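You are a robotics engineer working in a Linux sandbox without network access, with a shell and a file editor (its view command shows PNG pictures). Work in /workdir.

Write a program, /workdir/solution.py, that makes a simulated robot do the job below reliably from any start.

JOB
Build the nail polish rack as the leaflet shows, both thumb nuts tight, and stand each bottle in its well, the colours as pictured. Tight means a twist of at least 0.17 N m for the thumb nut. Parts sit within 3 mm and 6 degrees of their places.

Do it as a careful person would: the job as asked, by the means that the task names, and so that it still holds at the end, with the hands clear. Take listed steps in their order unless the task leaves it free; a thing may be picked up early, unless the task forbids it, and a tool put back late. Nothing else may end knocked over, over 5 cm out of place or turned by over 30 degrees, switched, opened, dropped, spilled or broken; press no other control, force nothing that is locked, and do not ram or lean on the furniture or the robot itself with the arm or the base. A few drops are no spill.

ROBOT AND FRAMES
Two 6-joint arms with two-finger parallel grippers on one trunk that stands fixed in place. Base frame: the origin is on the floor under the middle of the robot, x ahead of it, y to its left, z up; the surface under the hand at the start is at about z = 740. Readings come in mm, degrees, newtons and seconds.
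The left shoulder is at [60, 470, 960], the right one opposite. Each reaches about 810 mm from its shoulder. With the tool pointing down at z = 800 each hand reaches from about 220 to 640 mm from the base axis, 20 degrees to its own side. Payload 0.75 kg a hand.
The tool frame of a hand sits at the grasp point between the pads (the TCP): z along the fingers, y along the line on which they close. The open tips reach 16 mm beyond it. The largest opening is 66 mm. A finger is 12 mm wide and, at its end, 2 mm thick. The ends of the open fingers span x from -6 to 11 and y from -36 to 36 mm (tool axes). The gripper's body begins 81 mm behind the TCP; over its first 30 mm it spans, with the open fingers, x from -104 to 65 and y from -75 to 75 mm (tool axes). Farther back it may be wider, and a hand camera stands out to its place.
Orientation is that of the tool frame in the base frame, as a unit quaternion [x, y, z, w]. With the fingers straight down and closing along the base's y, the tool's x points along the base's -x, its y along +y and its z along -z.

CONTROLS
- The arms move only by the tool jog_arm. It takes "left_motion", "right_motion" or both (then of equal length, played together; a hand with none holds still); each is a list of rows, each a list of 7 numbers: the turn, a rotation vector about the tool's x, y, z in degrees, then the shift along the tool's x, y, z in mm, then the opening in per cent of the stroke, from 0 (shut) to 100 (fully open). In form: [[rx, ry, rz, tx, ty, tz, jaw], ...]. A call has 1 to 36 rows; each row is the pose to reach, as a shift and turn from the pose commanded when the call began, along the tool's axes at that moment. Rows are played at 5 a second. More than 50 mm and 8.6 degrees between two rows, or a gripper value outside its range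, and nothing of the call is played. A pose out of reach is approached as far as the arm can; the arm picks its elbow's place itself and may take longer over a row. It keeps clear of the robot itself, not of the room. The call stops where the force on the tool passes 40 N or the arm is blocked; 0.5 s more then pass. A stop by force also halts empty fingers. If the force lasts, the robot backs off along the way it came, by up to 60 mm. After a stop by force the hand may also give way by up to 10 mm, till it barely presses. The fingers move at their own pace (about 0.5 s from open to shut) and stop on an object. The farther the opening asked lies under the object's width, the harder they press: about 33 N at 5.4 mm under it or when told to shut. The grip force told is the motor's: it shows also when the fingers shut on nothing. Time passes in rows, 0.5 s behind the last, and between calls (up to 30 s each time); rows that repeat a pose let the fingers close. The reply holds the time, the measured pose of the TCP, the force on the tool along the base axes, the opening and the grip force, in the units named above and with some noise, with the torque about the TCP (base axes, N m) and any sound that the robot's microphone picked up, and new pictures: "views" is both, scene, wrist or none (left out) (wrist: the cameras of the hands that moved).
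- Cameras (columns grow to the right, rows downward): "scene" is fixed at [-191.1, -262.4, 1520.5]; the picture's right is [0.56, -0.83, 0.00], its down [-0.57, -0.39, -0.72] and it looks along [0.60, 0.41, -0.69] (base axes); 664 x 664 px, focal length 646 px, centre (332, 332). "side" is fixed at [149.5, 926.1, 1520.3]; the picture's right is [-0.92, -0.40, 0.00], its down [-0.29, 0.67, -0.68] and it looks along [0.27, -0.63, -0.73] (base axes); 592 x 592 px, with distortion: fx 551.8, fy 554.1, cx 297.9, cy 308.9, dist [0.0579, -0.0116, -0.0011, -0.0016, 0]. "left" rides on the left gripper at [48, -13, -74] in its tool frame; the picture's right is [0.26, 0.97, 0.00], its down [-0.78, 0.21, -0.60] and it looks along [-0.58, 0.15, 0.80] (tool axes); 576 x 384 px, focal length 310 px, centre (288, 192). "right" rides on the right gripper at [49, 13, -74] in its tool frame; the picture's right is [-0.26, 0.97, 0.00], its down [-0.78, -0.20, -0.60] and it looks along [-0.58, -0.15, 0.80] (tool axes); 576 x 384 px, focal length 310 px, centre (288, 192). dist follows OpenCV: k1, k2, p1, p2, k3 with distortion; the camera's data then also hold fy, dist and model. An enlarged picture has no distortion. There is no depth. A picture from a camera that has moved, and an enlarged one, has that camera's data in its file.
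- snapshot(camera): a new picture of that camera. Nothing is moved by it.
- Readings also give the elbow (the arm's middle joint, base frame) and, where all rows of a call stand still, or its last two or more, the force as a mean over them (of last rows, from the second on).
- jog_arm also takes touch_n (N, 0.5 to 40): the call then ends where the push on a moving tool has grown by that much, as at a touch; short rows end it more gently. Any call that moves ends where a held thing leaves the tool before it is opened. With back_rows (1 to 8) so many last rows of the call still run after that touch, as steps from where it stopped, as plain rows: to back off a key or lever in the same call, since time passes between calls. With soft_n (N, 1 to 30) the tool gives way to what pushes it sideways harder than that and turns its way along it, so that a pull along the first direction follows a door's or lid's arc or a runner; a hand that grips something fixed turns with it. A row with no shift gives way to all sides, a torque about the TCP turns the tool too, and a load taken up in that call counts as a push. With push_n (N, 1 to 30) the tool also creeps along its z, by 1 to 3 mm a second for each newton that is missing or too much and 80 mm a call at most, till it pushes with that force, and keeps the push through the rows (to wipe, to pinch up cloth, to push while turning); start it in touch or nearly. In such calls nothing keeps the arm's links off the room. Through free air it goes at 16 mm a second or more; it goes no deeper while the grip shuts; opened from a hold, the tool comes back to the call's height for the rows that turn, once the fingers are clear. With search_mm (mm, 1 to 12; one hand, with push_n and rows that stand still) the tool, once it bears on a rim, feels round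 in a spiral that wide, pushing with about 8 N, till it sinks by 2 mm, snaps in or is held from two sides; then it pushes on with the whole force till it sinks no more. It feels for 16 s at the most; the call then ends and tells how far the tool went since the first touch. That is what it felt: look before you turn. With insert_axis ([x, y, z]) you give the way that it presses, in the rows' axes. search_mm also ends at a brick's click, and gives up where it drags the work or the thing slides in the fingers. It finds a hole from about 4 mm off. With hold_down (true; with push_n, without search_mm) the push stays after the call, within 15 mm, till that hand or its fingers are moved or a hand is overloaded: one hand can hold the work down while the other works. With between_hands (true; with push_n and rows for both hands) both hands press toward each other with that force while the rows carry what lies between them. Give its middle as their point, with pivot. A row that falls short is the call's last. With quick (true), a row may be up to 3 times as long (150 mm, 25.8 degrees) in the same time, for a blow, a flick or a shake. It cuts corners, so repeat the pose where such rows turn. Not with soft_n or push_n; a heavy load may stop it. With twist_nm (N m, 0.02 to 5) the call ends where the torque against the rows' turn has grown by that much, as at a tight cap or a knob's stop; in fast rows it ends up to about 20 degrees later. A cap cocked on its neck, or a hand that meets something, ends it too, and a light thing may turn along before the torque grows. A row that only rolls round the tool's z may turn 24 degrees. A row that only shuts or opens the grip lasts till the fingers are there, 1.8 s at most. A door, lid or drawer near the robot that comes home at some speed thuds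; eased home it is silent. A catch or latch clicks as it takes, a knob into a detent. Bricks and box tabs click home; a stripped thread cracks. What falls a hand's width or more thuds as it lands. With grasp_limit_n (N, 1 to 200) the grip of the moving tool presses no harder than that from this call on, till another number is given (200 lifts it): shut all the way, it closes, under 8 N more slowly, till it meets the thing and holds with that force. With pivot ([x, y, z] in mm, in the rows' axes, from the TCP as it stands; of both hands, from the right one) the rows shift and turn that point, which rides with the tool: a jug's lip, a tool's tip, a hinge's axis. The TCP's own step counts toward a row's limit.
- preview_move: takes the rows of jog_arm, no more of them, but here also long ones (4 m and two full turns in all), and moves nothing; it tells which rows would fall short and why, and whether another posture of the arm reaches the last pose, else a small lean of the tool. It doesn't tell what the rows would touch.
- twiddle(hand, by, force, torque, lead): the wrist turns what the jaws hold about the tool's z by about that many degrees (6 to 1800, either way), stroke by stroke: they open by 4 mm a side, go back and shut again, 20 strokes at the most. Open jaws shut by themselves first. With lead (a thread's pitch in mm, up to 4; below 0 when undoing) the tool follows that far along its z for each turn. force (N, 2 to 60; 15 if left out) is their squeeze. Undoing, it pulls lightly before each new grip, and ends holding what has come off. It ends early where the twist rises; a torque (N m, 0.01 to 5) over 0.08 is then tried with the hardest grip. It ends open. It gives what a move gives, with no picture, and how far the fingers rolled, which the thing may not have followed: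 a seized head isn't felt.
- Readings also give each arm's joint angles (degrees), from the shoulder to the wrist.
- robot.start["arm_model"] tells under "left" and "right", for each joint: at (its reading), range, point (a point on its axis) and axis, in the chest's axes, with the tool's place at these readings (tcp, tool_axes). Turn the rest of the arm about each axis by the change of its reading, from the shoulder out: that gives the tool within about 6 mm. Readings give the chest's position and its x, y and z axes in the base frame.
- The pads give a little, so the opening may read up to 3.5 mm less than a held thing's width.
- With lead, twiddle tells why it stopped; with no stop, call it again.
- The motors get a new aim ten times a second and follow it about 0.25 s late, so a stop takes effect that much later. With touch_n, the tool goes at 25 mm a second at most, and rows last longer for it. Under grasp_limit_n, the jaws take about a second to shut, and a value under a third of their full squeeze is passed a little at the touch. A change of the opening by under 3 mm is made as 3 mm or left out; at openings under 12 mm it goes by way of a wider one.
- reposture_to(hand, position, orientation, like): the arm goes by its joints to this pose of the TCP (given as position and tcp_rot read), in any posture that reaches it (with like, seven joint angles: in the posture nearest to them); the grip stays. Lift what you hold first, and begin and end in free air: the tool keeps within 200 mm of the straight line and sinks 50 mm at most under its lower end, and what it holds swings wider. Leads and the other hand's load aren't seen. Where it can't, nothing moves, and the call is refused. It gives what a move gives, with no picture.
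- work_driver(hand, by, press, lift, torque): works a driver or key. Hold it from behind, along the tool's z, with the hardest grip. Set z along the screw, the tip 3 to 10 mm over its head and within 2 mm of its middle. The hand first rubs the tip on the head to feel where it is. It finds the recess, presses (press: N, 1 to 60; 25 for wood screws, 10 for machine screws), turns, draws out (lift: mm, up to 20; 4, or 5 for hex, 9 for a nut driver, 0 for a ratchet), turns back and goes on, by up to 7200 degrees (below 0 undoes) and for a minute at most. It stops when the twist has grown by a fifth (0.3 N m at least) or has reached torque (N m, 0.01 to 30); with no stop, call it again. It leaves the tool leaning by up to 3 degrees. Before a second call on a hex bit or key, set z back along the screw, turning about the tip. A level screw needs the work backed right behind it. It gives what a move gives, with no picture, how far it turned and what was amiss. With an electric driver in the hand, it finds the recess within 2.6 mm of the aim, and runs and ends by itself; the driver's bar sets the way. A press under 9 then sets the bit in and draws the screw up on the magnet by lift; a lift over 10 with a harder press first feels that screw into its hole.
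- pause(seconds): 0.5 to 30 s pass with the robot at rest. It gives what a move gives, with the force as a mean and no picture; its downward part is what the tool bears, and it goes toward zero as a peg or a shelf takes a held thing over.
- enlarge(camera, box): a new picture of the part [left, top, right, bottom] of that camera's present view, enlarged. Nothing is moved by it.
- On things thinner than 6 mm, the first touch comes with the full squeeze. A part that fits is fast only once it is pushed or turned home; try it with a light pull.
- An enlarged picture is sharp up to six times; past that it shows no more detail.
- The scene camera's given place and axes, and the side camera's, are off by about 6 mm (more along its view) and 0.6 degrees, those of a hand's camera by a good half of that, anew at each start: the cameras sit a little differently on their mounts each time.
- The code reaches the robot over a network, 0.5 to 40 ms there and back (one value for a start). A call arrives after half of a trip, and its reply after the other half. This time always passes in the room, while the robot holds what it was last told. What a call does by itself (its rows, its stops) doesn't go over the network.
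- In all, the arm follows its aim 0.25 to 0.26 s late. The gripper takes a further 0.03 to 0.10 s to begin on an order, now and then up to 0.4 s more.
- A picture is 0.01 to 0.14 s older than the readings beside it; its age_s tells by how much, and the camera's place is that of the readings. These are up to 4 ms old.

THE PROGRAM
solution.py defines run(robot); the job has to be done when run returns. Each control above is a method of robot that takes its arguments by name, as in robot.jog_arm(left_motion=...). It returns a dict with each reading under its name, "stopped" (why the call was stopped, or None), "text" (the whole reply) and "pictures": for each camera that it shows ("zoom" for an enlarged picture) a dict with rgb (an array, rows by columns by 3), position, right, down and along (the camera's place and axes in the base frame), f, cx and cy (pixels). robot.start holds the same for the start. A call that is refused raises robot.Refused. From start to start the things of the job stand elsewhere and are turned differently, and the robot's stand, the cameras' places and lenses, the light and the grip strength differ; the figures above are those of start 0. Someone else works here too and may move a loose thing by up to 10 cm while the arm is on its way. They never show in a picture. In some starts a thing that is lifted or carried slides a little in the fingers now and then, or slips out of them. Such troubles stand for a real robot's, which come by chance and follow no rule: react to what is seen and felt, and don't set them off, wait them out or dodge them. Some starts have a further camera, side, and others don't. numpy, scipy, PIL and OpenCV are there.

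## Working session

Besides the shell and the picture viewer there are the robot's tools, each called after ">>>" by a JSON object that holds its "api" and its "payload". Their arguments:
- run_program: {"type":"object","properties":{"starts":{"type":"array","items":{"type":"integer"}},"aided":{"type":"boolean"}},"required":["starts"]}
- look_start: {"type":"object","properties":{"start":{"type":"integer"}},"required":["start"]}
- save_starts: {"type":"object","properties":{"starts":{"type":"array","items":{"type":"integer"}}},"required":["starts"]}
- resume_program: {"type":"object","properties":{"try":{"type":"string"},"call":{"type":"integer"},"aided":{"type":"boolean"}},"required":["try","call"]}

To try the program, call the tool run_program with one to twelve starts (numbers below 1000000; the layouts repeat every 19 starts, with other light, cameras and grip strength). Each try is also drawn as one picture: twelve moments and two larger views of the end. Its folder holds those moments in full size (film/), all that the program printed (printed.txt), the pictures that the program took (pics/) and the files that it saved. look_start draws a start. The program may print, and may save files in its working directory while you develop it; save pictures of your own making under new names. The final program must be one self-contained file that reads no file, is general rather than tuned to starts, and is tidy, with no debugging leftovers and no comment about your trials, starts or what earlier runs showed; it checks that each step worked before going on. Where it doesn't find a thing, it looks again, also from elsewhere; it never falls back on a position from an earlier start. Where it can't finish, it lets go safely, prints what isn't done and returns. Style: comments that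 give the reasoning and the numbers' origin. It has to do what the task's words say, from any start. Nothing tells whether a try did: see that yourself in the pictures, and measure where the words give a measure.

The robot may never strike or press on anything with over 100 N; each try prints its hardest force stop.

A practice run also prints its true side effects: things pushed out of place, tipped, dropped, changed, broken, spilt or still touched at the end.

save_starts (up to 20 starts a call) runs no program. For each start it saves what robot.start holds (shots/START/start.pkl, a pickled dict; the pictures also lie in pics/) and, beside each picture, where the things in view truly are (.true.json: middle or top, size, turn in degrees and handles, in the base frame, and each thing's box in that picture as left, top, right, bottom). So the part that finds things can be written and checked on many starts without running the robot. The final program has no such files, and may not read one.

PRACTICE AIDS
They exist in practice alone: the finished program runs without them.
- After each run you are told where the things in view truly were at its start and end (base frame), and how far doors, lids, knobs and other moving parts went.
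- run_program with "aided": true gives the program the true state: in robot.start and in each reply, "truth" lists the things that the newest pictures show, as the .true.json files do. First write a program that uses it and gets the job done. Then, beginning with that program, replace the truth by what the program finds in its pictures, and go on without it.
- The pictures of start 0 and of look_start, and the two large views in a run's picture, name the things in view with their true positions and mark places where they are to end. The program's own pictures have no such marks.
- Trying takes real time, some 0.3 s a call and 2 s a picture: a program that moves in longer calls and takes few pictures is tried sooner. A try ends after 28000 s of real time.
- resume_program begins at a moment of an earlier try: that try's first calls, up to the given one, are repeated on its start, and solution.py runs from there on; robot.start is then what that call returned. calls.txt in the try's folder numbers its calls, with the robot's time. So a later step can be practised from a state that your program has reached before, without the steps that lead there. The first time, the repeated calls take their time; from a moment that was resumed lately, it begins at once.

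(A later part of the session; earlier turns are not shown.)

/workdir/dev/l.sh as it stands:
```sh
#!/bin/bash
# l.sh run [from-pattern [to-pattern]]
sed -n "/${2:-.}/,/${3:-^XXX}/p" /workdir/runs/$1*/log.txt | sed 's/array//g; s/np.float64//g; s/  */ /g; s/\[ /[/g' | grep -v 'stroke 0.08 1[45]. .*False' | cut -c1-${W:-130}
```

```bash
cd /workdir; cat src/80_job.py
```

```text
# ----------------------------------------------------------------- the job

# With the hand upright and above the studs an arm reaches 577 mm from its shoulder.
EASY_STRETCH, FULL_STRETCH = 545, 570
# The points of the base over which the hand has to stand upright: the studs and the holds on sides and tiers.
KEY_POINTS = np.array([(x, y, 0) for x in (-SLOT_X, 0, SLOT_X) for y in (SLOT_Y + PIN_Y, SLOT_Y + 18)])
SLIDING_ROOM = 20
# Where to aim, beside the measured place, at each new try to get a part in (mm).
PECKS = ((0, 0), (0, 0), (0, 0), (1.2, 0), (-1.2, 0), (0, 1.2), (0, -1.2))
# The stop on twist leaves the wrist's friction out, so even the last of these passes 0.17 N m.
TWISTS = (0.25, 0.24, 0.23, 0.22, 0.21, 0.2, 0.19)


def way_through(*poses):
    """Poses along straight legs through the given ones, some 25 mm apart at the base's ends."""
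    way = [poses[0]]
    for A, B in itertools.pairwise(poses):
        v = gap(B, A)
        way += [nudge(A, v * k) for k in np.linspace(0, 1, round((size(v[:3]) + 2 * abs(v[5])) / 25) + 1)[1:]]
    return way


def effort(T, spare=0):
    """What the stretching costs, in handlings of a part, if the rack is built at T."""
    far = np.array([stretch(hand, put(T, KEY_POINTS)) for hand in HANDS])
    # The kit lies by the left arm. If need be, the right one is passed the parts for its end.
    for most, passing in ((far[0].max(), 0), (far.min(0).max(), 10)):
        if most < FULL_STRETCH - spare:
            return max(0, most - EASY_STRETCH) / 12 + passing
    return math.inf


def finished(T, last):
    """The solids of a rack at T that is built as far as the parts of the shape `last`."""
    end = max(k for k, step in enumerate(STEPS) if step.shape is last) + 1
    return moved(T, BASE.solids) + [s for step in STEPS[:end] for s in moved(T @ step.seat, step.shape.solids)]


class Job(Handling):
    # ---- step 1: the base, where the left hand can work all over it

    def way_for_base(self):
        """The way to a place for the base that costs least in stretching, sliding and clearing up."""
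        B, best = self.base.T, (math.inf, None)
        corners = np.array([(x, y, 0) for x in (-115, 115) for y in (-82.5, 82.5)])
        things = [self.holder, self.leaflet] + [part for part in self.loose if part.shape is not SIDE]
        outlines = [put(thing.T, outline_balls(thing.shape)[:, :3]) for thing in things]
        outlines = [points[points[:, 2] < TABLE + 6] + 10 * Z for points in outlines]
        points, firsts = np.vstack(outlines), np.cumsum([0] + [len(points) for points in outlines[:-1]])

        def gaps(way):
            return np.minimum.reduceat(clearance(points, [s for T in way for s in moved(T, BASE.solids)]), firsts)

        def overhang(T):
            return clearance(put(T, corners), self.table).max()

        # The farther the rack is from the right arm, the more bottles have to be passed over.
        wanted, options = np.minimum(gaps([B]) - 3, SLIDING_ROOM), [(effort(B) + stretch('right', B[:3, 3]) / 80, B)]
        for x, y, angle in itertools.product(range(260, 520, 10), range(-40, 330, 10), (0, 12, -12, 25, -25)):
            T = frame((x, y, TABLE), yaw=yaw_of(B) + angle)
            if overhang(T) < max(0, overhang(B)):
                options.append((effort(T, 8) + 1 + apart(T, B) / 200 + abs(angle) / 12 + stretch('right', T[:3, 3]) / 80, T))
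        for cost, T in sorted(options, key=lambda option: option[0]):
            if cost >= best[0]:
                break
            corner = frame((T[0, 3], B[1, 3], TABLE), T[:3, :3])
            for way, detour in ((way_through(B, T), 0), (way_through(B, corner, T), 0.3)):
                hit = gaps(way) < wanted
                if not hit[:2].any() and cost + detour + hit.sum() < best[0]:
                    best = cost + detour + hit.sum(), way
        if best[1] is None:
            raise Trouble('there is no place for the base within reach')
        return best[1]

    def clear_for(self, way):
        """Moves the parts that lie in the base's way, or that the finished rack would shut in."""
        swept = [s for T in way for s in moved(T, BASE.solids)]
        for part in sorted(self.loose, key=lambda part: part.T[0, 3]):
            points = put(part.T, outline_balls(part.shape)[:, :3])
            in_way = clearance(points, swept).min() < min(SLIDING_ROOM, clearance(points, self.base.solids).min()) - 4
            rack = finished(way[-1], part.shape)
            solids = rack + self.holder.solids + self.leaflet.solids
            if in_way or all(self.best_hold(arm, part, part.T, None, solids)[1] is None for arm in self.arms):
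                if not self.shift(part, swept + rack) and in_way:
                    raise Trouble(f'the {part.name} lies in the way of the base')

    def best_pinch(self, way):
        """The arm, the hold on one of the base's end walls and the part of the way that it can slide it."""
        solids, best = self.solids(self.base), (math.inf,)
        pinches = [hold for x in (-108.2, 108.2) for y in (0, 20, -15, 45)
                   for hold in holds((x, y, BASE_TOP), (90, -90), SLIGHT + STEEP[:1], 13.5, 25)]
        for arm, hold in itertools.product(self.arms, pinches):
            strains = []
            for T in way:
                strains.append(self.strain(arm, T @ hold.tool, raised(T @ hold.tool, 45), hold.opening, solids))
                if strains[-1] == math.inf:
                    strains.pop()
                    break
            if len(strains) > 1:
                # Pulled by its leading end the base follows; pushed, it tends to swing out.
                lead = put(way[0] @ hold.tool, PAD)[:2] - way[0][:2, 3]
                cost = (100 * (len(way) - len(strains)) + max(strains) + abs(hold.tilt) / 2
                        - 20 * unit(lead) @ unit(way[-1][:2, 3] - way[0][:2, 3]))
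                if cost < best[0]:
                    best = cost, arm, hold, way[:len(strains)]
        if len(best) == 1:
            raise Trouble('the base cannot be taken hold of')
        return best[1:]

    def slide_base(self, way):
        """Slides the base by the wall beside a slot. It is too heavy to lift by one end, and it lags
        and turns in the fingers, so the camera steers it."""
        arm, hold, way = self.best_pinch(way)
        arm.jaw = hold.opening
        self.go(arm, raised(self.base.T @ hold.tool, 45))
        self.see_rack_or_fail(arm.shot())
        tool = self.base.T @ hold.tool @ frame(-2.5 * X)  # the blades lie beside the wrist's axis
        arm.glide(raised(tool, 16), 12)
        arm.settle(raised(tool, 16), PAD, 1.0, 1.5)
        arm.glide(tool, 6)
        arm.set_jaw(0)
        if abs(arm.opening - hold.width) > 2.5:
            raise Trouble('the fingers have missed the wall of the base')
        self.touched, wall = True, inv(arm.pose) @ self.base.T
        for arm_ in self.arms:
            arm_.practised = False
        pad = put(inv(wall), PAD)
        for ahead in way[2:-1:2] + way[-1:] * 2:
            lag = np.clip(wrap(yaw_of(arm.pose @ wall) - yaw_of(self.base.T)), -10, 10)
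            ahead = ahead @ frame(pad, yaw=lag) @ frame(-pad)
            lead = 3 * unit(put(ahead, pad) - put(arm.pose, PAD)) * (1, 1, 0)
            arm.glide(nudge(ahead @ inv(wall), np.r_[lead, 0, 0, 0]), 6, hold=3, free=False)
            guess = upright(arm.pose @ wall @ frame(pad, yaw=-lag) @ frame(-pad), TABLE)
            shot = arm.shot()
            starts = [guess @ frame(pad, yaw=angle) @ frame(-pad) for angle in (0, 4, -4, 9, -9)]
            found = max((fit(shot, BASE, T, (4, 4, 0.5, 0.3, 0.3, 4), self.solids(self.base), 5) for T in starts),
                        key=lambda found: found.count)
            self.move_rack(upright(found.T, TABLE) if found.good(0.6, 20) else guess)
            print('slide', gap(way[-1], self.base.T)[[0, 1, 5]], (put(self.base.T, pad) - put(arm.pose, PAD)), lag, found.share, found.count, arm.opening, arm.reading('contact_force'))
            if size(put(way[-1], pad) - put(self.base.T, pad)) < 6 and abs(gap(way[-1], self.base.T)[5]) < 3 or not found.good(0.6, 20):
                break
        arm.relax()
        arm.set_jaw(hold.opening)
        self.rise(arm, arm.pose[2, 3] + 45, hold=0)
        shot = self.look(arm, self.base.T[:3, 3], 960)
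        self.base.lost = not (shot and self.see_rack(shot, 20, LOOSE))

    def place_base(self):
        for _ in range(5):
            self.find_lost()
            way = [self.base.T] if effort(self.base.T) < 10 else self.way_for_base()
            self.clear_for(way)
            if len(way) == 1:
                return
            self.slide_base(way)
        raise Trouble('the base does not come within reach')

    # ---- steps 2 to 8: one part after the other

    def see_rack_or_fail(self, shot):
        if shot is None or not (self.see_rack(shot) or self.see_rack(shot, 20, LOOSE)):
            self.base.lost = True
            raise Trouble('the rack is not where it was')

    def fetch(self, step):
        """Returns the arm that holds the part for a step, in a way that lets it put the part in."""
        for tries in range(7):
            self.find_lost()
            target, most = self.base.T @ step.seat, MOST_TILT[step.shape]
            for arm in self.arms:
                if arm.load:
                    tool = inv(arm.grip)
                    if (arm.load.name == step.name and -tool[2, 2] > math.cos(math.radians(most + 8))
                            and self.best_drop(arm, arm.load, tool, arm.width, target, self.solids())[0] < math.inf):
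                        return arm
                    self.put_aside(arm)
            parts = [part for part in self.loose if part.name == step.name]
            if not parts:
                break
            options = [(*self.best_hold(arm, part, part.T, target, self.solids(part), most), arm, part)
                       for part in parts for arm in self.arms]
            cost, hold, arm, part = min(options, key=lambda option: option[0])
            # Passing a bottle on is worth it where that saves 25 degrees of tilt, or as much other strain.
            awkward = cost > 50 and tries == 0 and step.shape is BOTTLE
            if (hold is None or awkward) and self.bring_nearer(parts, target, cost - 25):
                continue
            if hold is None:
                if not any(self.stand_up(part) for part in parts if lean_of(part.T) > 5):
                    self.make_room(parts)
                continue
            if not arm.practised:
                self.study_rack(arm)
            self.pick(arm, part, hold)
            return arm
        raise Trouble(f'the {step.name} cannot be got into a hand')

    def bring_nearer(self, parts, target, limit):
        """Stands one of the parts where an arm can take it to the target."""
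        return any(self.shift(part, onward=(taker, target), limit=limit)
                   for taker in sorted(self.arms, key=lambda arm: stretch(arm.hand, target[:3, 3]))
                   for part in sorted(parts, key=lambda part: stretch(taker.hand, part.T[:3, 3])))

    def make_room(self, parts):
        """Takes away a neighbour that keeps the hands from one of the parts."""
        for part in parts:
            for other in sorted(self.loose, key=lambda other: apart(other.T, part.T))[1:4]:
                solids, room = self.solids(part, other), [post(*part.T[:2, 3], 130, TABLE, TABLE + 12)]
                if any(self.best_hold(arm, part, part.T, None, solids)[1] for arm in self.arms) and self.shift(other, room):
                    return
        raise Trouble(f'the {parts[0].name} is out of reach')

    def height_in_hand(self, arm, seat):
        """How far the load's highest end is above its seat."""
        ends = {TIER: [(-SLOT_X, 0, 0), (SLOT_X, 0, 0)], SIDE: [(0, -44, 0), (0, 44, 0)]}.get(arm.load.shape, [(0, 0, 0)])
        return put(inv(self.base.T @ seat) @ arm.pose @ arm.grip, ends)[:, 2].max()

    def enter_straight(self, arm, S, rise):
        """Hovers over the place, trims the aim there, and lowers the load over the pins or into the hole."""
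        foot, is_tier = arm.grip[:3, 3], arm.load.shape is TIER
        touching = raised(S @ inv(arm.grip), rise)
        arm.glide(raised(touching, 4), 6)
        arm.settle(touching, foot, 0.45, 0.2 if is_tier else 4, hover=4)
        arm.land(foot, S[2, 3] + rise - 6.5, rock=1.2 * is_tier)
        miss = S[:3, 3] + rise * Z - put(arm.pose, foot)
        if arm.load.shape is BOTTLE and miss[2] < 3:  # under some 10 N its rounded foot slides off the well's rim
            arm.land(foot, S[2, 3] + rise - 10, shift=np.clip(miss[:2], -1.5, 1.5))

    def enter_by_corner(self, arm, S, rise):
        """A side fits its slot with 0.5 mm to spare. Tipped, its lowest corner finds the slot from
        2 mm off; it is then drawn into the slot's corner and righted there."""
        sx, sy = np.sign(put(inv(S), SHOULDER[arm.hand])[:2])
        corner = np.array([6 * sx, 48 * sy, 0])

        def tool(inside_x, inside_y, height, along, across):
            place = (sx * (6.4 - inside_x), sy * (48.4 - inside_y), rise + height)
            return S @ frame(place, turn(0, -sy * along) @ turn(1, sx * across)) @ frame(-corner) @ inv(arm.grip)

        arm.glide(tool(2.2, 3, 5, 4, 6), 8)
        arm.settle(tool(2.2, 3, 5, 4, 6), put(arm.grip, corner), 0.8, 0.5)
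        for pose in ((2.2, 3, -5, 4, 6), (-1.2, -1.2, -6, 4, 6), (-0.3, -1.2, -7, 4, 0), (0, -0.8, -9, 0, 0)):
            arm.glide(tool(*pose), 3, hold=1, free=False)

    def insert(self, arm, step):
        """Gets the load into its seat, or a nut onto its stud, and leaves the fingers shut on it."""
        part = arm.load
        # How far above its seat the part first touches the rack.
        rise = {SIDE: BASE_TOP - SLOT_FLOOR, BOTTLE: WELL_DEPTH, NUT: STUD_TOP - STEP_HIGH - TIER_TOP,
                TIER: PIN_TOP - STEP_LOW if step.seat is LOWER_TIER else STUD_TOP - STEP_HIGH}[part.shape]
        seat = inv(self.base.T) @ self.best_drop(arm, part, inv(arm.grip), arm.width, self.base.T @ step.seat,
                                                 self.solids())[1]
        # The lower tier passes the sides' upper steps with 2 mm to spare, so it comes from the front.
        aside = frame((0, -8 * (step.seat is LOWER_TIER), rise + 25))
        for peck in PECKS:
            self.go(arm, self.base.T @ aside @ seat @ inv(arm.grip))
            shot, grip = arm.shot(), arm.grip
            self.measure_grip(shot)
            if size(gap(arm.grip, grip)[3:]) > 10:
                raise Trouble(f'the {part.name} has turned in the fingers')
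            if not self.see_rack(shot):  # the load may hide most of it
                self.see_rack_or_fail(self.look(arm, self.base.T[:3, 3], 1040))
                self.go(arm, self.base.T @ aside @ seat @ inv(arm.grip))
            S = self.base.T @ frame((*peck, 0)) @ seat
            self.touched = True
            (self.enter_by_corner if part.shape is SIDE else self.enter_straight)(arm, S, rise)
            self.measure_grip(arm.shot())
            print('entered', part.name, gap(arm.pose @ arm.grip, self.base.T @ seat), round(self.height_in_hand(arm, seat) - rise, 1), arm.reading('contact_force'))
            if self.height_in_hand(arm, seat) < rise - 2:
                if part.shape is NUT:
                    return seat
                arm.glide(raised(S @ inv(arm.grip), -6), 4, free=False)
                print('home', round(self.height_in_hand(arm, seat), 1), arm.reading('contact_force'))
                if self.height_in_hand(arm, seat) < 3:
                    return seat
            self.rise(arm, arm.pose[2, 3] + rise + 10 - put(inv(S) @ arm.pose, arm.grip[:3, 3])[2], 4, hold=2)
        self.put_aside(arm)
        raise Trouble(f'the {part.name} does not go in')

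    def tighten(self, arm, nut):
        """Spins a nut down in strokes, then turns it slowly till the twist is reached."""
        def stroke(angle, step, twist):
            arm.set_jaw(34)
            arm.roll(-150 - arm.rolled, 23)
            arm.sync()
            # The fingertips, 16 mm beyond the TCP, stay 4 mm over the tier.
            arm.settle(frame(nut.T[:3, 3] + 20 * Z, down(yaw_of(arm.pose) + 180)), PAD, 0.8, 5)
            arm.set_jaw(0)
            if abs(arm.opening - 23.7) > 2:
                raise Trouble('the fingers have missed the nut')
            stopped = arm.roll(angle, step, twist_nm=twist) or ''
            print('stroke', twist, round(arm.rolled), arm.reading('ft_torque'), stopped[:40])
            # Fingers that jump over the nut's flutes are told as a thing that has left the tool.
            if stopped and 'torque' not in stopped and 'left the tool' not in stopped:
                raise Trouble(f'the {arm.hand} arm was stopped: {stopped}')
            return stopped

        twists = list(TWISTS)
        for _ in range(16):  # 6 mm of thread with a pitch of 1 mm take 7 or 8 strokes
            if stroke(300, 18, 0.08):
                if 'torque' in stroke(70, 2, twists[0]):
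                    break
                twists = twists[1:] or twists
        else:
            raise Trouble('the nut does not get tight')
        arm.relax()
        arm.set_jaw(38)
        self.rise(arm, nut.T[2, 3] + 55)

    def go_to_nut(self, nut):
        """Brings an open hand round a nut that is on its stud already, and returns the arm."""
        arm = min(self.arms, key=lambda arm: stretch(arm.hand, nut.T[:3, 3]))
        tool = frame(nut.T[:3, 3] + 20 * Z, down(azimuth(arm.hand, nut.T[:3, 3])))
        arm.jaw = 48
        self.go(arm, raised(tool, 35))
        self.see_rack_or_fail(arm.shot())
        arm.glide(frame(nut.T[:3, 3] + 20 * Z, tool[:3, :3]), 6)
        return arm

    # ---- checking

    def seen_seated(self, shots, part):
        """Whether a picture shows a built part within the 3 mm and 6 degrees that the task allows."""
        others = self.in_the_way(part)
        for view in best_views(shots, part.shape, part.T, others):
            found = fit(view, part.shape, part.T, (1.5, 1.5, 3, 2, 2, 2), others, 5)
            print('misfit', part.name, round(found.share, 2), found.count, gap(found.T, part.T))
            # Seen from above, a bottle's height is in doubt by 3 mm; one that has missed its well is 10 mm higher.
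            miss = gap(found.T, part.T)[:3] * (1, 1, 0.55 if part.shape is BOTTLE else 1)
            if found.good(0.6, 15) and size(miss) < 3 and lean_of(found.T) < 6:
                return True
        return False

    def check(self, part, shots):
        """Looks at a built part from more sides till it is seen in its seat. If it isn't there it counts
        as loose again, except for a nut that is still on its stud."""
        for swing in (0, 50, -50, None):
            if self.seen_seated(shots, part):
                return
            if swing is not None:
                shots += self.look_at_rack(put(part.T, part.shape.height / 2 * Z), swing)
        fits = [confirm(shots, part.shape, raised(part.T, dz), self.in_the_way(part), ASKEW) for dz in (0, 6, 12)]
        found = max(fits, key=lambda found: found.share)
        if not found.good(0.6, 25):
            part.seat, part.lost = None, True
        elif part.shape is not NUT:
            part.seat, part.T = None, found.T
        raise Trouble(f'the {part.name} is not in its place')

    def look_at_rack(self, point, swing):
        """A list with one picture of a point of the rack, or none if no free hand can take it."""
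        for arm in sorted(self.arms, key=lambda arm: stretch(arm.hand, point)):
            shot = None if arm.load else self.look(arm, point, max(point[2] + 95, 950), swing, (20, 10, 30, 0, 40))
            if shot:
                self.see_rack_or_fail(shot)
                return [shot]
        return []

    # ---- the whole job

    def part_in(self, step):
        return next((part for part in self.built if size((part.seat - step.seat)[:3, 3]) < 1), None)

    def do(self, step):
        """Does one step, or takes it up where an earlier try has left it."""
        self.find_lost()
        part = self.part_in(step)
        if part is None:
            arm = self.fetch(step)
            part, seat = arm.load, self.insert(arm, step)
            part.seat, part.T = seat, self.base.T @ seat
            if part.shape is NUT:
                arm.load = arm.grip = None
                arm.roll(150 - arm.rolled, 14)  # starts the thread before the fingers first let go
                self.tighten(arm, part)
            else:
                self.let_go(arm)
            shots = [arm.shot()]
            self.see_rack(shots[0])
        elif part.shape is NUT:
            with contextlib.suppress(Trouble):
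                self.check(part, [])
            if part.lost:
                raise Trouble('the nut has come off its stud')
            self.tighten(self.go_to_nut(part), part)
            shots = []
        else:
            shots = []
        self.check(part, shots)

    def inspect(self, steps):
        """Checks that later steps have left every bottle in its well, and puts back any that isn't."""
        self.find_lost()
        shots = [shot for swing in (40, -40) for shot in self.look_at_rack(put(self.base.T, 90 * Z), swing)]
        for step in steps:
            if self.part_in(step) is None:
                self.do(step)
            elif step.shape is BOTTLE:
                self.check(self.part_in(step), shots)

    def attempt(self, action, *arguments):
        for _ in range(6):
            try:
                return action(*arguments)
            except (Trouble, ValueError, cv2.error) as trouble:  # the last two: a picture made no sense
                print(f'{self.last["time"]:.0f} s: {trouble}')
                with contextlib.suppress(Trouble):
                    self.get_clear()
        raise Trouble('too many tries')

    def build(self):
        done = []
        try:
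            self.attempt(self.survey)
            self.attempt(self.place_base)
            for step in STEPS:
                try:
                    self.attempt(self.do, step)
                    done.append(step)
                except Trouble:
                    if step.shape is not BOTTLE:
                        raise
                    # No other step rests on a bottle, so the job goes on without one that is gone.
                    self.parts = [part for part in self.parts if not (part.lost and part.shape is BOTTLE)]
            self.attempt(self.inspect, done)
            missing = []
        except Trouble:
            missing = ['the last check']
        finally:
            self.finish()
        missing = [step.name for step in STEPS if step not in done or self.part_in(step) is None] + missing
        print(f'Not done: {", ".join(missing)}.' if missing else
              'The rack is built, both nuts are tight and all bottles are in their wells.')

    def finish(self):
        """Stands down whatever is still held, and takes both hands away."""
        for arm in self.arms:
            for _ in range(3):
                with contextlib.suppress(Trouble):
                    self.get_clear()
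                    if arm.load:
                        self.put_aside(arm)
                    self.park(arm)
                    break
```

```bash
cd /workdir; for s in 95 96 98 99 101 103 105 107 108 110 111 112; do echo "== $s"; grep -E "The rack is|Not done|[0-9] s: " runs/037_start$s/log.txt | cut -c1-200; done; W=170 dev/l.sh 037_start96 'entered nut' 'entered .* bottle' | head -60
```

```text
== 95
The rack is built, both nuts are tight and all bottles are in their wells.
== 96
584 s: the fingers have missed the nut
The rack is built, both nuts are tight and all bottles are in their wells.
== 98
490 s: the left arm was stopped: stopped in row 5 (left hand): the held thing left the tool; the commanded pose is now the measured one
The rack is built, both nuts are tight and all bottles are in their wells.
== 99
The rack is built, both nuts are tight and all bottles are in their wells.
== 101
The rack is built, both nuts are tight and all bottles are in their wells.
== 103
178 s: the left arm was stopped: stopped in row 23 (left hand): the held thing left the tool; the commanded pose is now the measured one
The rack is built, both nuts are tight and all bottles are in their wells.
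== 105
The rack is built, both nuts are tight and all bottles are in their wells.
== 107
688 s: the fingers have missed the nut
788 s: the purple bottle is not where it was
The rack is built, both nuts are tight and all bottles are in their wells.
== 108
The rack is built, both nuts are tight and all bottles are in their wells.
== 110
The rack is built, both nuts are tight and all bottles are in their wells.
== 111
The rack is built, both nuts are tight and all bottles are in their wells.
== 112
The rack is built, both nuts are tight and all bottles are in their wells.
```

```bash
cd /workdir; cat src/00_doc.py src/10_geometry.py src/20_shapes.py src/50_arm.py
```

```text
"""Builds the nail polish rack of the leaflet and stands the nine bottles in it.

The arms' readings are some degrees off and the parts fit with half a millimetre to spare, so the
hand cameras do all the measuring: edge models of the parts are fitted to their pictures, and the
sights of the base also calibrate the joints. Each part is measured again just before it is taken,
in the fingers, and in its seat; a step that hasn't worked is looked at afresh and tried again.
"""
import collections
import contextlib
import copy
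import dataclasses
import functools
import itertools
import math

import cv2
import numpy as np
from scipy.optimize import least_squares, linear_sum_assignment
from scipy.spatial.transform import Rotation

TABLE = 740.0
HANDS = ('left', 'right')
X, Y, Z = np.eye(3)


class Trouble(Exception):
    """A step has not worked; the caller looks again and retries."""


# ------------------------------------------------------------------ frames
# Poses are 4 x 4 matrices in mm; angles are in degrees throughout.

def turn(axis, angle):
    """Rotation matrix about coordinate axis 0, 1 or 2."""
    c, s = math.cos(math.radians(angle)), math.sin(math.radians(angle))
    i, j = (axis + 1) % 3, (axis + 2) % 3
    R = np.eye(3)
    R[i, i], R[i, j], R[j, i], R[j, j] = c, -s, s, c
    return R


def frame(p=(0, 0, 0), R=None, yaw=0.0):
    T = np.eye(4)
    T[:3, :3] = turn(2, yaw) if R is None else R
    T[:3, 3] = p
    return T


def inv(T):
    return frame(-T[:3, :3].T @ T[:3, 3], T[:3, :3].T)


def put(T, points):
    return np.asarray(points, float) @ T[:3, :3].T + T[:3, 3]


def nudge(T, v):
    """T shifted by v[:3] and turned about its own origin by the rotation vector v[3:]."""
    R = cv2.Rodrigues(np.radians(np.asarray(v[3:], float)))[0]
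    return frame(T[:3, 3] + v[:3], R @ T[:3, :3])


def gap(A, B):
    """The v for which nudge(B, v) is A."""
    return np.r_[A[:3, 3] - B[:3, 3],
                 Rotation.from_matrix(A[:3, :3] @ B[:3, :3].T).as_rotvec(degrees=True)]


def raised(T, dz):
    return frame(T[:3, 3] + dz * Z, T[:3, :3])


def yaw_of(T):
    return math.degrees(math.atan2(T[1, 0], T[0, 0]))


def lean_of(T):
    return math.degrees(math.acos(np.clip(T[2, 2], -1, 1)))


def leans(T):
    """Whether none of a pose's axes is vertical, as when a part has come to rest on another."""
    return np.abs(T[2, :3]).max() < math.cos(math.radians(1.5))


def upright(T, z=None):
    return frame((T[0, 3], T[1, 3], T[2, 3] if z is None else z), yaw=yaw_of(T))


def wrap(angle):
    return (angle + 180) % 360 - 180


def size(v):
    return float(np.linalg.norm(v))


def unit(v):
    return v / np.maximum(np.linalg.norm(v, axis=-1, keepdims=True), 1e-9)


def apart(A, B):
    """Distance between two poses as seen from above."""
    return size(A[:2, 3] - B[:2, 3])


def down(heading, tilt=0.0):
    """Tool axes with the fingers down. The hand camera looks towards `heading`,
    and a positive tilt swings the fingers that way too."""
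    return turn(2, heading) @ np.diag([-1.0, 1, -1]) @ turn(1, -tilt)


# -------------------------------------------------------------- kinematics
# Link lengths and ranges are those of robot.start["arm_model"].

SENSE = {'left': -1, 'right': 1}
SHOULDER = {'left': np.array([60.0, 470, 960]), 'right': np.array([60.0, -470, 960])}
UPPER_ARM, FOREARM, HAND = np.array([59.55, 0, 300]), 300.0, 199.8
# Some degrees inside the ranges, so that corrections still fit. The elbow is straight at 11 degrees and
# the wrist at 0; near these the joints swing wildly. Bent past 150, the elbow brings the hand to the arm's foot.
JOINT_LOW = np.array([-165, -95, 30, -150, 12, -168])
JOINT_HIGH = np.array([165, 68.3, 150, 150, 121, 168])


def chain(hand, q):
    """Tool pose, elbow, wrist centre and the six joint axes."""
    s = SENSE[hand]
    R1 = turn(2, s * q[0])
    R2 = R1 @ turn(1, q[1])
    R3 = R2 @ turn(1, q[2])
    R4 = R3 @ turn(2, s * q[3])
    R5 = R4 @ turn(1, q[4])
    R6 = R5 @ turn(2, s * q[5])
    elbow = SHOULDER[hand] + R2 @ UPPER_ARM
    wrist = elbow + FOREARM * R3[:, 2]
    axes = np.array([s * Z, R1[:, 1], R1[:, 1], s * R3[:, 2], R4[:, 1], s * R5[:, 2]])
    return frame(wrist + HAND * R6[:, 2], R6), elbow, wrist, axes


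def azimuth(hand, point):
    """The direction in which a point lies from the shoulder."""
    return math.degrees(math.atan2(point[1] - SHOULDER[hand][1], point[0] - SHOULDER[hand][0]))


def stretch(hand, points):
    """How far points lie from the shoulder, as seen from above."""
    return np.linalg.norm(points[..., :2] - SHOULDER[hand][:2], axis=-1)


def tool_at(hand, q):
    return chain(hand, q)[0]


def jacobian(hand, q, point):
    """Shift of a point that rides on the tool, and the tool's turn, per degree of each joint."""
    _, elbow, wrist, axes = chain(hand, q)
    pivots = np.array([SHOULDER[hand], SHOULDER[hand], elbow, wrist, wrist, wrist])
    return np.vstack([np.radians(np.cross(axes, point - pivots)).T, axes.T])


def joints_for(hand, T):
    """The elbow-up joint angles for a tool pose, or None beyond the arm's length."""
    s = SENSE[hand]
    w = T[:3, 3] - HAND * T[:3, 2] - SHOULDER[hand]
    upper, crank = size(UPPER_ARM), math.atan2(UPPER_ARM[0], UPPER_ARM[2])
    c = (w @ w - upper ** 2 - FOREARM ** 2) / (2 * upper * FOREARM)
    if abs(c) > 1:
        return None
    bend = math.acos(c)
    swing = (math.atan2(math.hypot(w[0], w[1]), w[2])
             - math.atan2(FOREARM * math.sin(bend), upper + FOREARM * c))
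    waist = math.atan2(w[1], w[0])
    M = (turn(2, math.degrees(waist)) @ turn(1, math.degrees(swing + bend))).T @ T[:3, :3]
    return np.degrees([s * waist, swing - crank, bend + crank, s * math.atan2(M[1, 2], M[0, 2]),
                       math.acos(np.clip(M[2, 2], -1, 1)), s * math.atan2(M[2, 1], -M[2, 0])])


# ------------------------------------------------------------------ shapes
# A row of an edge table is: point, tangent, the normals of the two faces that
# meet there, and a flag for the rim of a hole, which is darker on its inside.

def line(a, b, face, wall=(0, 0, 0), rim=0, step=5.0):
    a, b = np.array(a, float), np.array(b, float)
    n = max(3, round(size(b - a) / step))
    inset = min(0.2, 2.0 / size(b - a))  # corners are rounded or blurred
    points = a + (b - a) * np.linspace(inset, 1 - inset, n)[:, None]
    return np.hstack([points, np.tile(np.r_[unit(b - a), face, wall, rim], (n, 1))])


def circle(centre, r, face=Z, rim=0, n=24):
    a = np.arange(n) * 2 * np.pi / n
    out = np.c_[np.cos(a), np.sin(a), np.zeros(n)]
    return np.c_[centre + r * out, np.cross(Z, out), np.tile(face, (n, 1)),
                 -out if rim else out, np.full(n, rim)]


def rectangle(x0, x1, y0, y1, z, face=Z, rim=0, step=5.0):
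    s = -1 if rim else 1
    return np.vstack([line((x0, y0, z), (x1, y0, z), face, -s * Y, rim, step),
                      line((x0, y1, z), (x1, y1, z), face, s * Y, rim, step),
                      line((x0, y0, z), (x0, y1, z), face, -s * X, rim, step),
                      line((x1, y0, z), (x1, y1, z), face, s * X, rim, step)])


def block(x0, x1, y0, y1, z0, z1):
    """A solid: its pose, its half sizes and whether it is round about its z."""
    return (frame(((x0 + x1) / 2, (y0 + y1) / 2, (z0 + z1) / 2)),
            np.array([x1 - x0, y1 - y0, z1 - z0]) / 2, False)


def post(x, y, r, z0, z1):
    return block(x - r, x + r, y - r, y + r, z0, z1)[:2] + (True,)


def moved(T, solids):
    return [(T @ S, half, is_round) for S, half, is_round in solids]


def moved_edges(T, E):
    turned = (E[:, 3:12].reshape(-1, 3) @ T[:3, :3].T).reshape(-1, 9)
    return np.c_[put(T, E[:, :3]), turned, E[:, 12]]


class Shape:
    """Sharp edges, the outlines of turned parts (x, y, z0, r0, z1, r1), and solids."""

    def __init__(self, edges, solids, cones=()):
        self.sharp, self.solids, self.cones = np.vstack(edges), solids, list(cones)
        self.height = max(T[2, 3] + half[2] for T, half, _ in solids)

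    def edges(self, T, eye):
        """The edges that face the eye when the shape has the pose T."""
        e = put(inv(T), eye)
        rows = [self.sharp]
        for x, y, z0, r0, z1, r1 in self.cones:
            d = np.array([e[0] - x, e[1] - y, 0])
            k = (r0 + (r1 - r0) * (e[2] - z0) / (z1 - z0)) / max(size(d), 1e-6)
            for s in (1, -1) if abs(k) < 0.9 else ():
                out = k * unit(d) + s * math.sqrt(1 - k * k) * np.cross(Z, unit(d))
                rows.append(line((x, y, z0) + r0 * out, (x, y, z1) + r1 * out,
                                 unit(e - (x, y, z0)), out, step=3.0))
        E = np.vstack(rows)
        sight = unit(e - E[:, :3])
        facing = np.maximum((sight * E[:, 6:9]).sum(1), (sight * E[:, 9:12]).sum(1))
        return moved_edges(T, E[facing > 0.03])


def joined(parts):
    """One rigid shape from (shape, pose) pairs; the poses may only turn about z."""
    cones = [(*put(T, (x, y, z0)), r0, z1 + T[2, 3], r1)
             for shape, T in parts for x, y, z0, r0, z1, r1 in shape.cones]
    return Shape([moved_edges(T, shape.sharp) for shape, T in parts],
                 [solid for shape, T in parts for solid in moved(T, shape.solids)], cones)


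def hidden(points, eye, solids, grow):
    """Which points have one of the solids, grown by `grow`, between them and the eye."""
    out = np.zeros(len(points), bool)
    for T, half, is_round in solids:
        p = (points - T[:3, 3]) @ T[:3, :3]
        d = (eye - T[:3, 3]) @ T[:3, :3] - p + 1e-9
        half = half + grow
        a, b = (-half - p) / d, (half - p) / d
        first, last = np.minimum(a, b).max(1), np.maximum(a, b).min(1)
        if is_round:
            dd, pd = (d[:, :2] ** 2).sum(1), (p[:, :2] * d[:, :2]).sum(1)
            root = np.sqrt(np.maximum(pd ** 2 - dd * ((p[:, :2] ** 2).sum(1) - half[0] ** 2), 0))
            first, last = np.maximum(first, (-pd - root) / dd), np.minimum(last, (root - pd) / dd)
        out |= np.maximum(first, 0) < np.minimum(last, 1)
    return out


def clearance(points, solids):
    """Each point's distance from the nearest solid; negative inside."""
    best, columns = np.full(len(points), 1e3), np.ascontiguousarray(np.transpose(points))
    for T, half, is_round in solids:
        d = np.abs(T[:3, :3].T @ (columns - T[:3, 3:]))
        if is_round:
            d[0], d[1] = np.sqrt(d[0] ** 2 + d[1] ** 2), -1e3
        d -= half[:, None]
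        best = np.minimum(best, np.sqrt((np.maximum(d, 0) ** 2).sum(0)) + np.minimum(d.max(0), 0))
    return best


# The parts of the kit, measured in close pictures. Each has its origin in the
# middle of its underside; the rack's x runs from left to right, its y to the back.
COLUMNS = (-50.0, 0.0, 50.0)
WELL_R = 15.25
BASE_FEET, BASE_TOP, FRONT_Y = 4.0, 22.0, -56.4
SLOT_X, SLOT_Y, SLOT_FLOOR = 95.0, 21.5, 10.0
STEP_LOW, STEP_HIGH, PIN_Y, PIN_TOP, STUD_TOP = 42.2, 88.2, 24.0, 58.0, 117.0
TIER_TOP, WELL_DEPTH, NUT_TOP, BOTTLE_TOP = 18.0, 10.0, 13.0, 78.0
HOLDER_X, HOLDER_FLOOR, HOLDER_TOP = 33.0, 6.0, 17.0

BASE = Shape(
    [rectangle(-115, 115, -82.5, 82.5, BASE_TOP, step=7), rectangle(-115, 115, -82.5, 82.5, BASE_FEET, -Z, step=10)]
    + [circle((x, FRONT_Y, BASE_TOP), WELL_R, rim=1) for x in COLUMNS]
    + [rectangle(x - 6.4, x + 6.4, SLOT_Y - 48.4, SLOT_Y + 48.4, BASE_TOP, rim=1) for x in (-SLOT_X, SLOT_X)],
    [block(-115, 115, -82.5, 82.5, BASE_FEET, BASE_TOP)])

SIDE = Shape(
    [line((s * 5.85, a, h), (s * 5.85, b, h), Z, s * X, step=3)
     for s in (-1, 1) for a, b, h in ((-47.8, 0, STEP_LOW), (0, 47.8, STEP_HIGH))]
    + [line((s * 5.85, y, a), (s * 5.85, y, b), s * X, out * Y, step=4) for s in (-1, 1)
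       for y, a, b, out in ((-47.8, 0, STEP_LOW, -1), (0, STEP_LOW, STEP_HIGH, -1), (47.8, 0, STEP_HIGH, 1))]
    + [line((-5.85, y, h), (5.85, y, h), Z, out * Y, step=1)
       for y, h, out in ((-47.8, STEP_LOW, -1), (0, STEP_HIGH, -1), (47.8, STEP_HIGH, 1))]
    + [line((s * 5.85, -47.8, 0), (s * 5.85, 47.8, 0), -Z, s * X) for s in (-1, 1)]
    + [circle((0, PIN_Y, STUD_TOP + 0.3), 2.0, n=14), circle((0, -PIN_Y, PIN_TOP), 1.75, n=10)],
    [block(-6, 6, -48, 48, 0, STEP_LOW), block(-6, 6, 0, 48, 0, STEP_HIGH),
     post(0, -PIN_Y, 3, STEP_LOW, PIN_TOP), post(0, PIN_Y, 3, STEP_HIGH, STUD_TOP)],
    [(0, -PIN_Y, STEP_LOW, 3, PIN_TOP - 2, 3), (0, PIN_Y, STEP_HIGH, 3, STUD_TOP - 2, 3)])

TIER = Shape(
    [rectangle(-110, 110, -22, 22, TIER_TOP), rectangle(-110, 110, -22, 22, 0, -Z, step=8)]
    + [circle((x, 0, TIER_TOP), WELL_R, rim=1) for x in COLUMNS]
    + [circle((x, 0, TIER_TOP), 3.5, rim=1, n=12) for x in (-SLOT_X, SLOT_X)],
    [block(-110, 110, -22, 22, 0, TIER_TOP)])

NUT = Shape([circle((0, 0, NUT_TOP), 11.8, n=32), circle((0, 0, NUT_TOP), 3.2, n=16),
             circle((0, 0, 5.3), 12.4, -Z), circle((0, 0, 0), 6.8, -Z), circle((0, 0, 0), 3.2, -Z, 1, n=16)],
            [post(0, 0, 12.3, 5, NUT_TOP), post(0, 0, 7, 0, 5)])

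# A bottle's shoulder is rounded, so its ring shows only from well above or against what lies behind it.
SHOULDER_RING = circle((0, 0, 35), 14.4, n=32)
SHOULDER_RING[:, 6:9] = SHOULDER_RING[:, 9:12] = unit(Z - 2 * SHOULDER_RING[:, 9:12])
BOTTLE = Shape(
    [circle((0, 0, BOTTLE_TOP - 0.3), 6.3, n=20), circle((0, 0, 43), 8.3, -Z), SHOULDER_RING,
     circle((0, 0, 0.7), 14.4, -Z)],
    [post(0, 0, 14.5, 0, 35), post(0, 0, 11.5, 35, 40), post(0, 0, 8, 40, 58), post(0, 0, 7, 58, BOTTLE_TOP)],
    [(0, 0, 1, 14.5, 35, 14.5), (0, 0, 37.5, 14.2, 42, 10.8), (0, 0, 43, 8.3, 77, 6.8)])

HOLDER = Shape([rectangle(-52, 52, -58, 58, HOLDER_TOP), rectangle(-52, 52, -58, 58, 0, -Z, step=8)],
               [block(-52, 52, -58, 58, 0, HOLDER_TOP)])
IN_HOLDER = [frame((x, 0, HOLDER_FLOOR)) for x in (-HOLDER_X, HOLDER_X)]

# The leaflet is an A3 sheet that leans back by 30 degrees on a stand; its origin is the middle of its foot.
LEAFLET = Shape([line((0, -210, 0), (0, 210, 0), -X)],
                [block(0, 300, -212, 212, 0, 20)] + moved(frame(R=turn(1, 30)), [block(0, 10, -212, 212, 0, 302)]))
TABLE_WIDTH = 1300.0


# -------------------------------------------------------------------- arms

# Friction leaves a joint this far (degrees) behind its aim, whichever way it
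# came; a step smaller than the grain doesn't break it loose.
JOINT_PLAY = np.array([0.12, 1.08, 0.4, 0.1, 0.22, 0.12])
JOINT_GRAIN = np.array([0.06, 0.15, 0.12, 0.1, 0.1, 0.12])
FULL_OPENING = 66.0


def camera_pose(picture):
    u, _, vt = np.linalg.svd(np.array([picture['right'], picture['down'], picture['along']]).T)
    return frame(picture['position'], u @ vt)


@functools.cache
def hand_balls(hand, opening):
    """Balls (x, y, z, r) that fill the fingers, the rail, both cameras and the wrist."""
    balls = [(x, y, -97, 16) for x in (-22, -2, 16) for y in np.linspace(-60, 60, 7)]
    balls += [(-82, 0, -104, 23), (-58, 0, -112, 20), (-84, 0, -126, 23), (52, SENSE[hand] * 13, -78, 12),
              (0, 0, -135, 33), (0, 0, -170, 40), (0, 0, -205, 45)]
    for back in (1.5, 5, 9, 14, 20, 27, 35, 44, 54, 66, 80):
        r = min(1.3 + 0.17 * back, 11)
        x0, x1 = -3 - 0.36 * min(back, 76), 8 + 0.21 * min(back, 60) + 8 * (back > 50)
        balls += [(x, s * (opening / 2 + 0.09 * back + r), 16 - back, r)
                  for x in np.linspace(x0 + r, x1 - r, 4) for s in (-1, 1)]
    return np.array(balls)


class Arm:
    """One arm: its calibration, its pictures and its moves.

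    The readings are off by a nearly constant angle at each joint. `offsets`
    holds these angles; `joints`, `pose` and all goals are the true ones.
    """

    def __init__(self, job, hand):
        self.job, self.hand = job, hand
        self.offsets = np.zeros(6)
        self.aim = self.read_pose()  # the pose last commanded, as the robot reckons it
        self.aim_known = False
        self.jaw = FULL_OPENING
        self.given_mount = self.mount = inv(self.aim) @ camera_pose(job.last['pictures'][hand])
        self.play = JOINT_PLAY
        self.bias = np.zeros(6)      # how far the joints have lately come to rest beyond their aims
        self.snags = []              # joint angles that the arm has failed to get to
        self.practised = False       # calibrated on the rack where that now stands
        self.load = None             # the thing in the fingers
        self.grip = None             # its pose in the tool frame
        self.first_grip = None       # that pose when it was taken
        self.width = None            # the opening with which it was taken

    def reading(self, name):
        return self.job.last[f'{self.hand}_{name}']

    def read_pose(self):
        return frame(self.reading('position'), Rotation.from_quat(self.reading('tcp_rot')).as_matrix())

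    @property
    def joints(self):
        """From the read angles and the read pose, each weighted by its rounding."""
        q, T = np.delete(self.reading('joint angles'), 2), self.read_pose()
        weight = 0.035 / np.array([0.1, 0.1, 0.1, 0.05, 0.05, 0.05])
        J = weight[:, None] * jacobian(self.hand, q, T[:3, 3])
        miss = weight * gap(T, tool_at(self.hand, q))
        return q + np.linalg.solve(J.T @ J + np.eye(6), J.T @ miss) + self.offsets

    @property
    def pose(self):
        return tool_at(self.hand, self.joints)

    @property
    def opening(self):
        return self.reading('opening')

    @property
    def has_lost_load(self):
        return self.load is not None and self.opening < self.width - 4

    def reach(self, T, slack=0.0):
        """Joint angles for a pose, or None if it is not comfortably in reach."""
        q = joints_for(self.hand, T)
        if q is not None and np.all(q > JOINT_LOW - slack) and np.all(q < JOINT_HIGH + slack):
            return q
        return None

    def balls(self, q, opening):
        """The hand and the forearm as balls in the base frame."""
        T, elbow, wrist, _ = chain(self.hand, q)
        hand = hand_balls(self.hand, round(opening))
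        forearm = np.c_[np.linspace(wrist, elbow, 8)[1:], np.full(7, 40)]
        return np.vstack([np.c_[put(T, hand[:, :3]), hand[:, 3]], forearm])

    def shot(self, picture=None):
        """A picture of the hand camera with the fingers masked out."""
        if picture is None:
            picture = self.job.call('snapshot', camera=self.hand)['pictures'][self.hand]
        shot = Shot(picture, self.pose @ self.mount)
        shot.arm, shot.joints, shot.opening = self, self.joints - self.offsets, self.opening
        self.redate(shot)
        return shot

    def redate(self, shot):
        """Gives a picture the benefit of the present calibration."""
        shot.tool = tool_at(self.hand, shot.joints + self.offsets)
        shot.T = shot.tool @ self.mount
        shot.cover([put(shot.tool, hull) for hull in finger_hulls(shot.opening)])

    def sync(self):
        """Rows count from the commanded pose, which no reading tells; a change of posture sets it outright."""
        if not self.aim_known:
            aim = self.aim_for(self.joints, 0)
            self.job.call('reposture_to', hand=self.hand, position=aim[:3, 3].tolist(),
                          orientation=Rotation.from_matrix(aim[:3, :3]).as_quat().tolist(),
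                          like=list(self.reading('joint angles')))
            self.aim, self.aim_known = aim, True

    def aim_for(self, q, way):
        """The aim that brings the joints to rest at q when they arrive from the side `way`."""
        # The shoulder's sag and friction both grow with the arm's lever.
        lever = stretch(self.hand, chain(self.hand, q)[2]) / 450
        sag = np.array([0, 1.35 * lever, 0.35, 0, 0.08, 0])
        play = self.play + (0, 0.75 * (lever - 1), 0, 0, 0, 0)
        return tool_at(self.hand, q - self.offsets - sag - self.bias + way * play)

    def send(self, aims):
        """Plays aims, one a row, in as few calls as the limits on rows allow."""
        rows, last = [], self.aim
        for aim in aims:
            step = gap(aim, last)
            n = math.ceil(max(size(step[:3]) / 49, size(step[3:]) / 8.4, 1))
            rows += [nudge(last, step * k / n) for k in range(1, n + 1)]
            last = aim
        for first in range(0, len(rows), 36):
            part, origin = rows[first:first + 36], inv(self.aim)
            steps = [gap(origin @ aim, np.eye(4)) for aim in part]
            motion = [[*map(float, v[3:]), *map(float, v[:3]), 100 * self.jaw / FULL_OPENING] for v in steps]
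            reply = self.job.call('jog_arm', **{self.hand + '_motion': motion})
            self.aim = part[-1]
            if reply['stopped']:
                self.lose_aim()
                raise Trouble(f'the {self.hand} arm was stopped: {reply["stopped"]}')
            if self.has_lost_load:
                raise Trouble(f'the {self.load.name} has slipped out')

    def follow(self, path, hold=2, free=True):
        """Moves through joint angles, one set a row; in `free` air it learns from the miss."""
        if free:
            self.sync()
        # The bias wanders as the arm travels, so what was learnt fades with the distance.
        self.bias *= math.exp(-size(gap(tool_at(self.hand, path[-1]), self.pose)[:3]) / 400)
        at, way, aims = self.joints, np.zeros(6), []
        for q in path:
            moves = np.abs(q - at) > JOINT_GRAIN
            way[moves], at[moves] = np.sign(q - at)[moves], q[moves]
            aims.append(self.aim_for(q, way))
        try:
            self.send(aims + aims[-1:] * hold)
            off = gap(self.pose, tool_at(self.hand, path[-1]))
            if free and hold and (size(off[:3]) > 28 or size(off[3:]) > 5):  # twice what friction can do
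                self.lose_aim()
                raise Trouble(f'the {self.hand} arm has not got to where it was sent')
        except Trouble:
            self.snags += [] if self.has_lost_load else [path[-1]]
            raise
        if free and hold:
            miss = self.joints - path[-1]
            # A joint that has moved unasked was first dragged through its play.
            dragged = np.sign(miss) * (way == 0) * (np.abs(miss) > JOINT_GRAIN)
            miss = np.clip(miss * (way + dragged != 0) + dragged * self.play, -1, 1)
            self.bias = np.clip(self.bias + 0.6 * miss, -2, 2)
            self.play = np.clip(self.play - 0.06 * (way + dragged) * miss, 0.3 * JOINT_PLAY, 2.2 * JOINT_PLAY)

    def line(self, T, step=20.0, start=None):
        """Joint angles on the straight way to T, `step` mm or a fifth as many degrees apart."""
        start = self.pose if start is None else start
        v = gap(T, start)
        n = math.ceil(max(size(v[:3]) / step, size(v[3:]) * 5 / step, 1))
        path = [joints_for(self.hand, start)] + [self.reach(nudge(start, v * k / n), 6) for k in range(1, n + 1)]
        if any(q is None for q in path) or np.abs(np.diff(path, axis=0)).max() > 180:  # over a joint's end
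            raise Trouble('the way is out of reach')
        return path[1:]

    def glide(self, T, step=20.0, hold=2, free=True):
        self.follow(self.line(T, step), hold, free)

    def sidestep(self, q, point, shift, twist=0.0):
        """Joint angles that shift a point of the tool sideways by the waist and the wrist.

        The shoulder and the elbow stick too much for steps of a millimetre.
        """
        share = np.array([0.3, 0, 0, 1, 1, 1])
        J = jacobian(self.hand, q, put(tool_at(self.hand, q), point))[[0, 1, 5]] * share
        return q + share * (J.T @ np.linalg.solve(J @ J.T + 0.02 * np.eye(3), [shift[0], shift[1], twist]))

    def swung(self, point, z):
        """The joint angles after the shoulder alone has taken a point of the tool to the height z."""
        q, p = self.joints, put(self.pose, point)
        q[1] += (z - p[2]) / jacobian(self.hand, q, p)[2, 1]
        return q

    def settle(self, T, point, tolerance=0.8, twist=1.5, hover=0.0):
        """Brings a point of the tool to where the pose T has it, or to where `land` takes it there."""
        goal = put(T, point)
        for attempt in range(10):
            height = put(self.pose, point)[2] - goal[2] - hover
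            end = tool_at(self.hand, self.swung(point, goal[2])) if hover else self.pose
            miss = np.r_[goal - put(end, point), gap(T, end)[3:]]
            if attempt and max(size(miss[:2]), abs(height)) > 13:
                raise Trouble(f'something holds the {self.hand} arm up')
            if size(miss[:2]) > 4 or abs(height) > 1.5 + hover / 5 + attempt / 10 or size(miss[3:5]) > 2:
                self.glide(raised(T, hover), 6)
            elif size(miss[:2]) > tolerance * (1 + attempt / 15) or abs(miss[5]) > twist:
                self.follow([self.sidestep(self.joints, point, miss, miss[5])], hold=1)
            else:
                break

    def land(self, point, z, rock=0.0, shift=(0, 0)):
        """Lowers a point of the tool by the shoulder alone, whose arc no other joint's friction can
        bend. `rock` turns the hand to and fro about its axis on the way; `shift` adds a sidestep."""
        rows = 18 if rock else 5
        path = np.linspace(self.joints, self.sidestep(self.swung(point, z), point, shift), rows + 1)[1:]
        path[:, 5] += rock * np.sin(np.arange(1, rows + 1) * np.pi / 3)
        self.follow(path, free=False)

    @property
    def rolled(self):
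        """The last joint's angle, counted about the tool's z."""
        return SENSE[self.hand] * self.reading('joint angles')[6]

    def roll(self, angle, step, **options):
        """Turns the tool about its z, `step` degrees a row; returns why it stopped early, if it did."""
        n = max(1, math.ceil(abs(angle) / step))
        rows = [[0, 0, float(angle) * min(k, n) / n, 0, 0, 0, 100 * self.jaw / FULL_OPENING] for k in range(1, n + 2)]
        stopped = self.job.call('jog_arm', **{self.hand + '_motion': rows}, **options)['stopped']
        self.aim = self.aim @ frame(yaw=angle)
        if stopped:
            self.lose_aim()
        return stopped

    def lose_aim(self):
        """After a stop the robot aims at about the pose that it reads."""
        self.aim, self.aim_known = self.read_pose(), False

    def relax(self):
        """Takes the push off whatever the hand touches."""
        self.send([self.aim_for(self.joints, 0)] * 2)

    def set_jaw(self, opening):
        self.jaw = opening
        self.send([self.aim] * 2)
```

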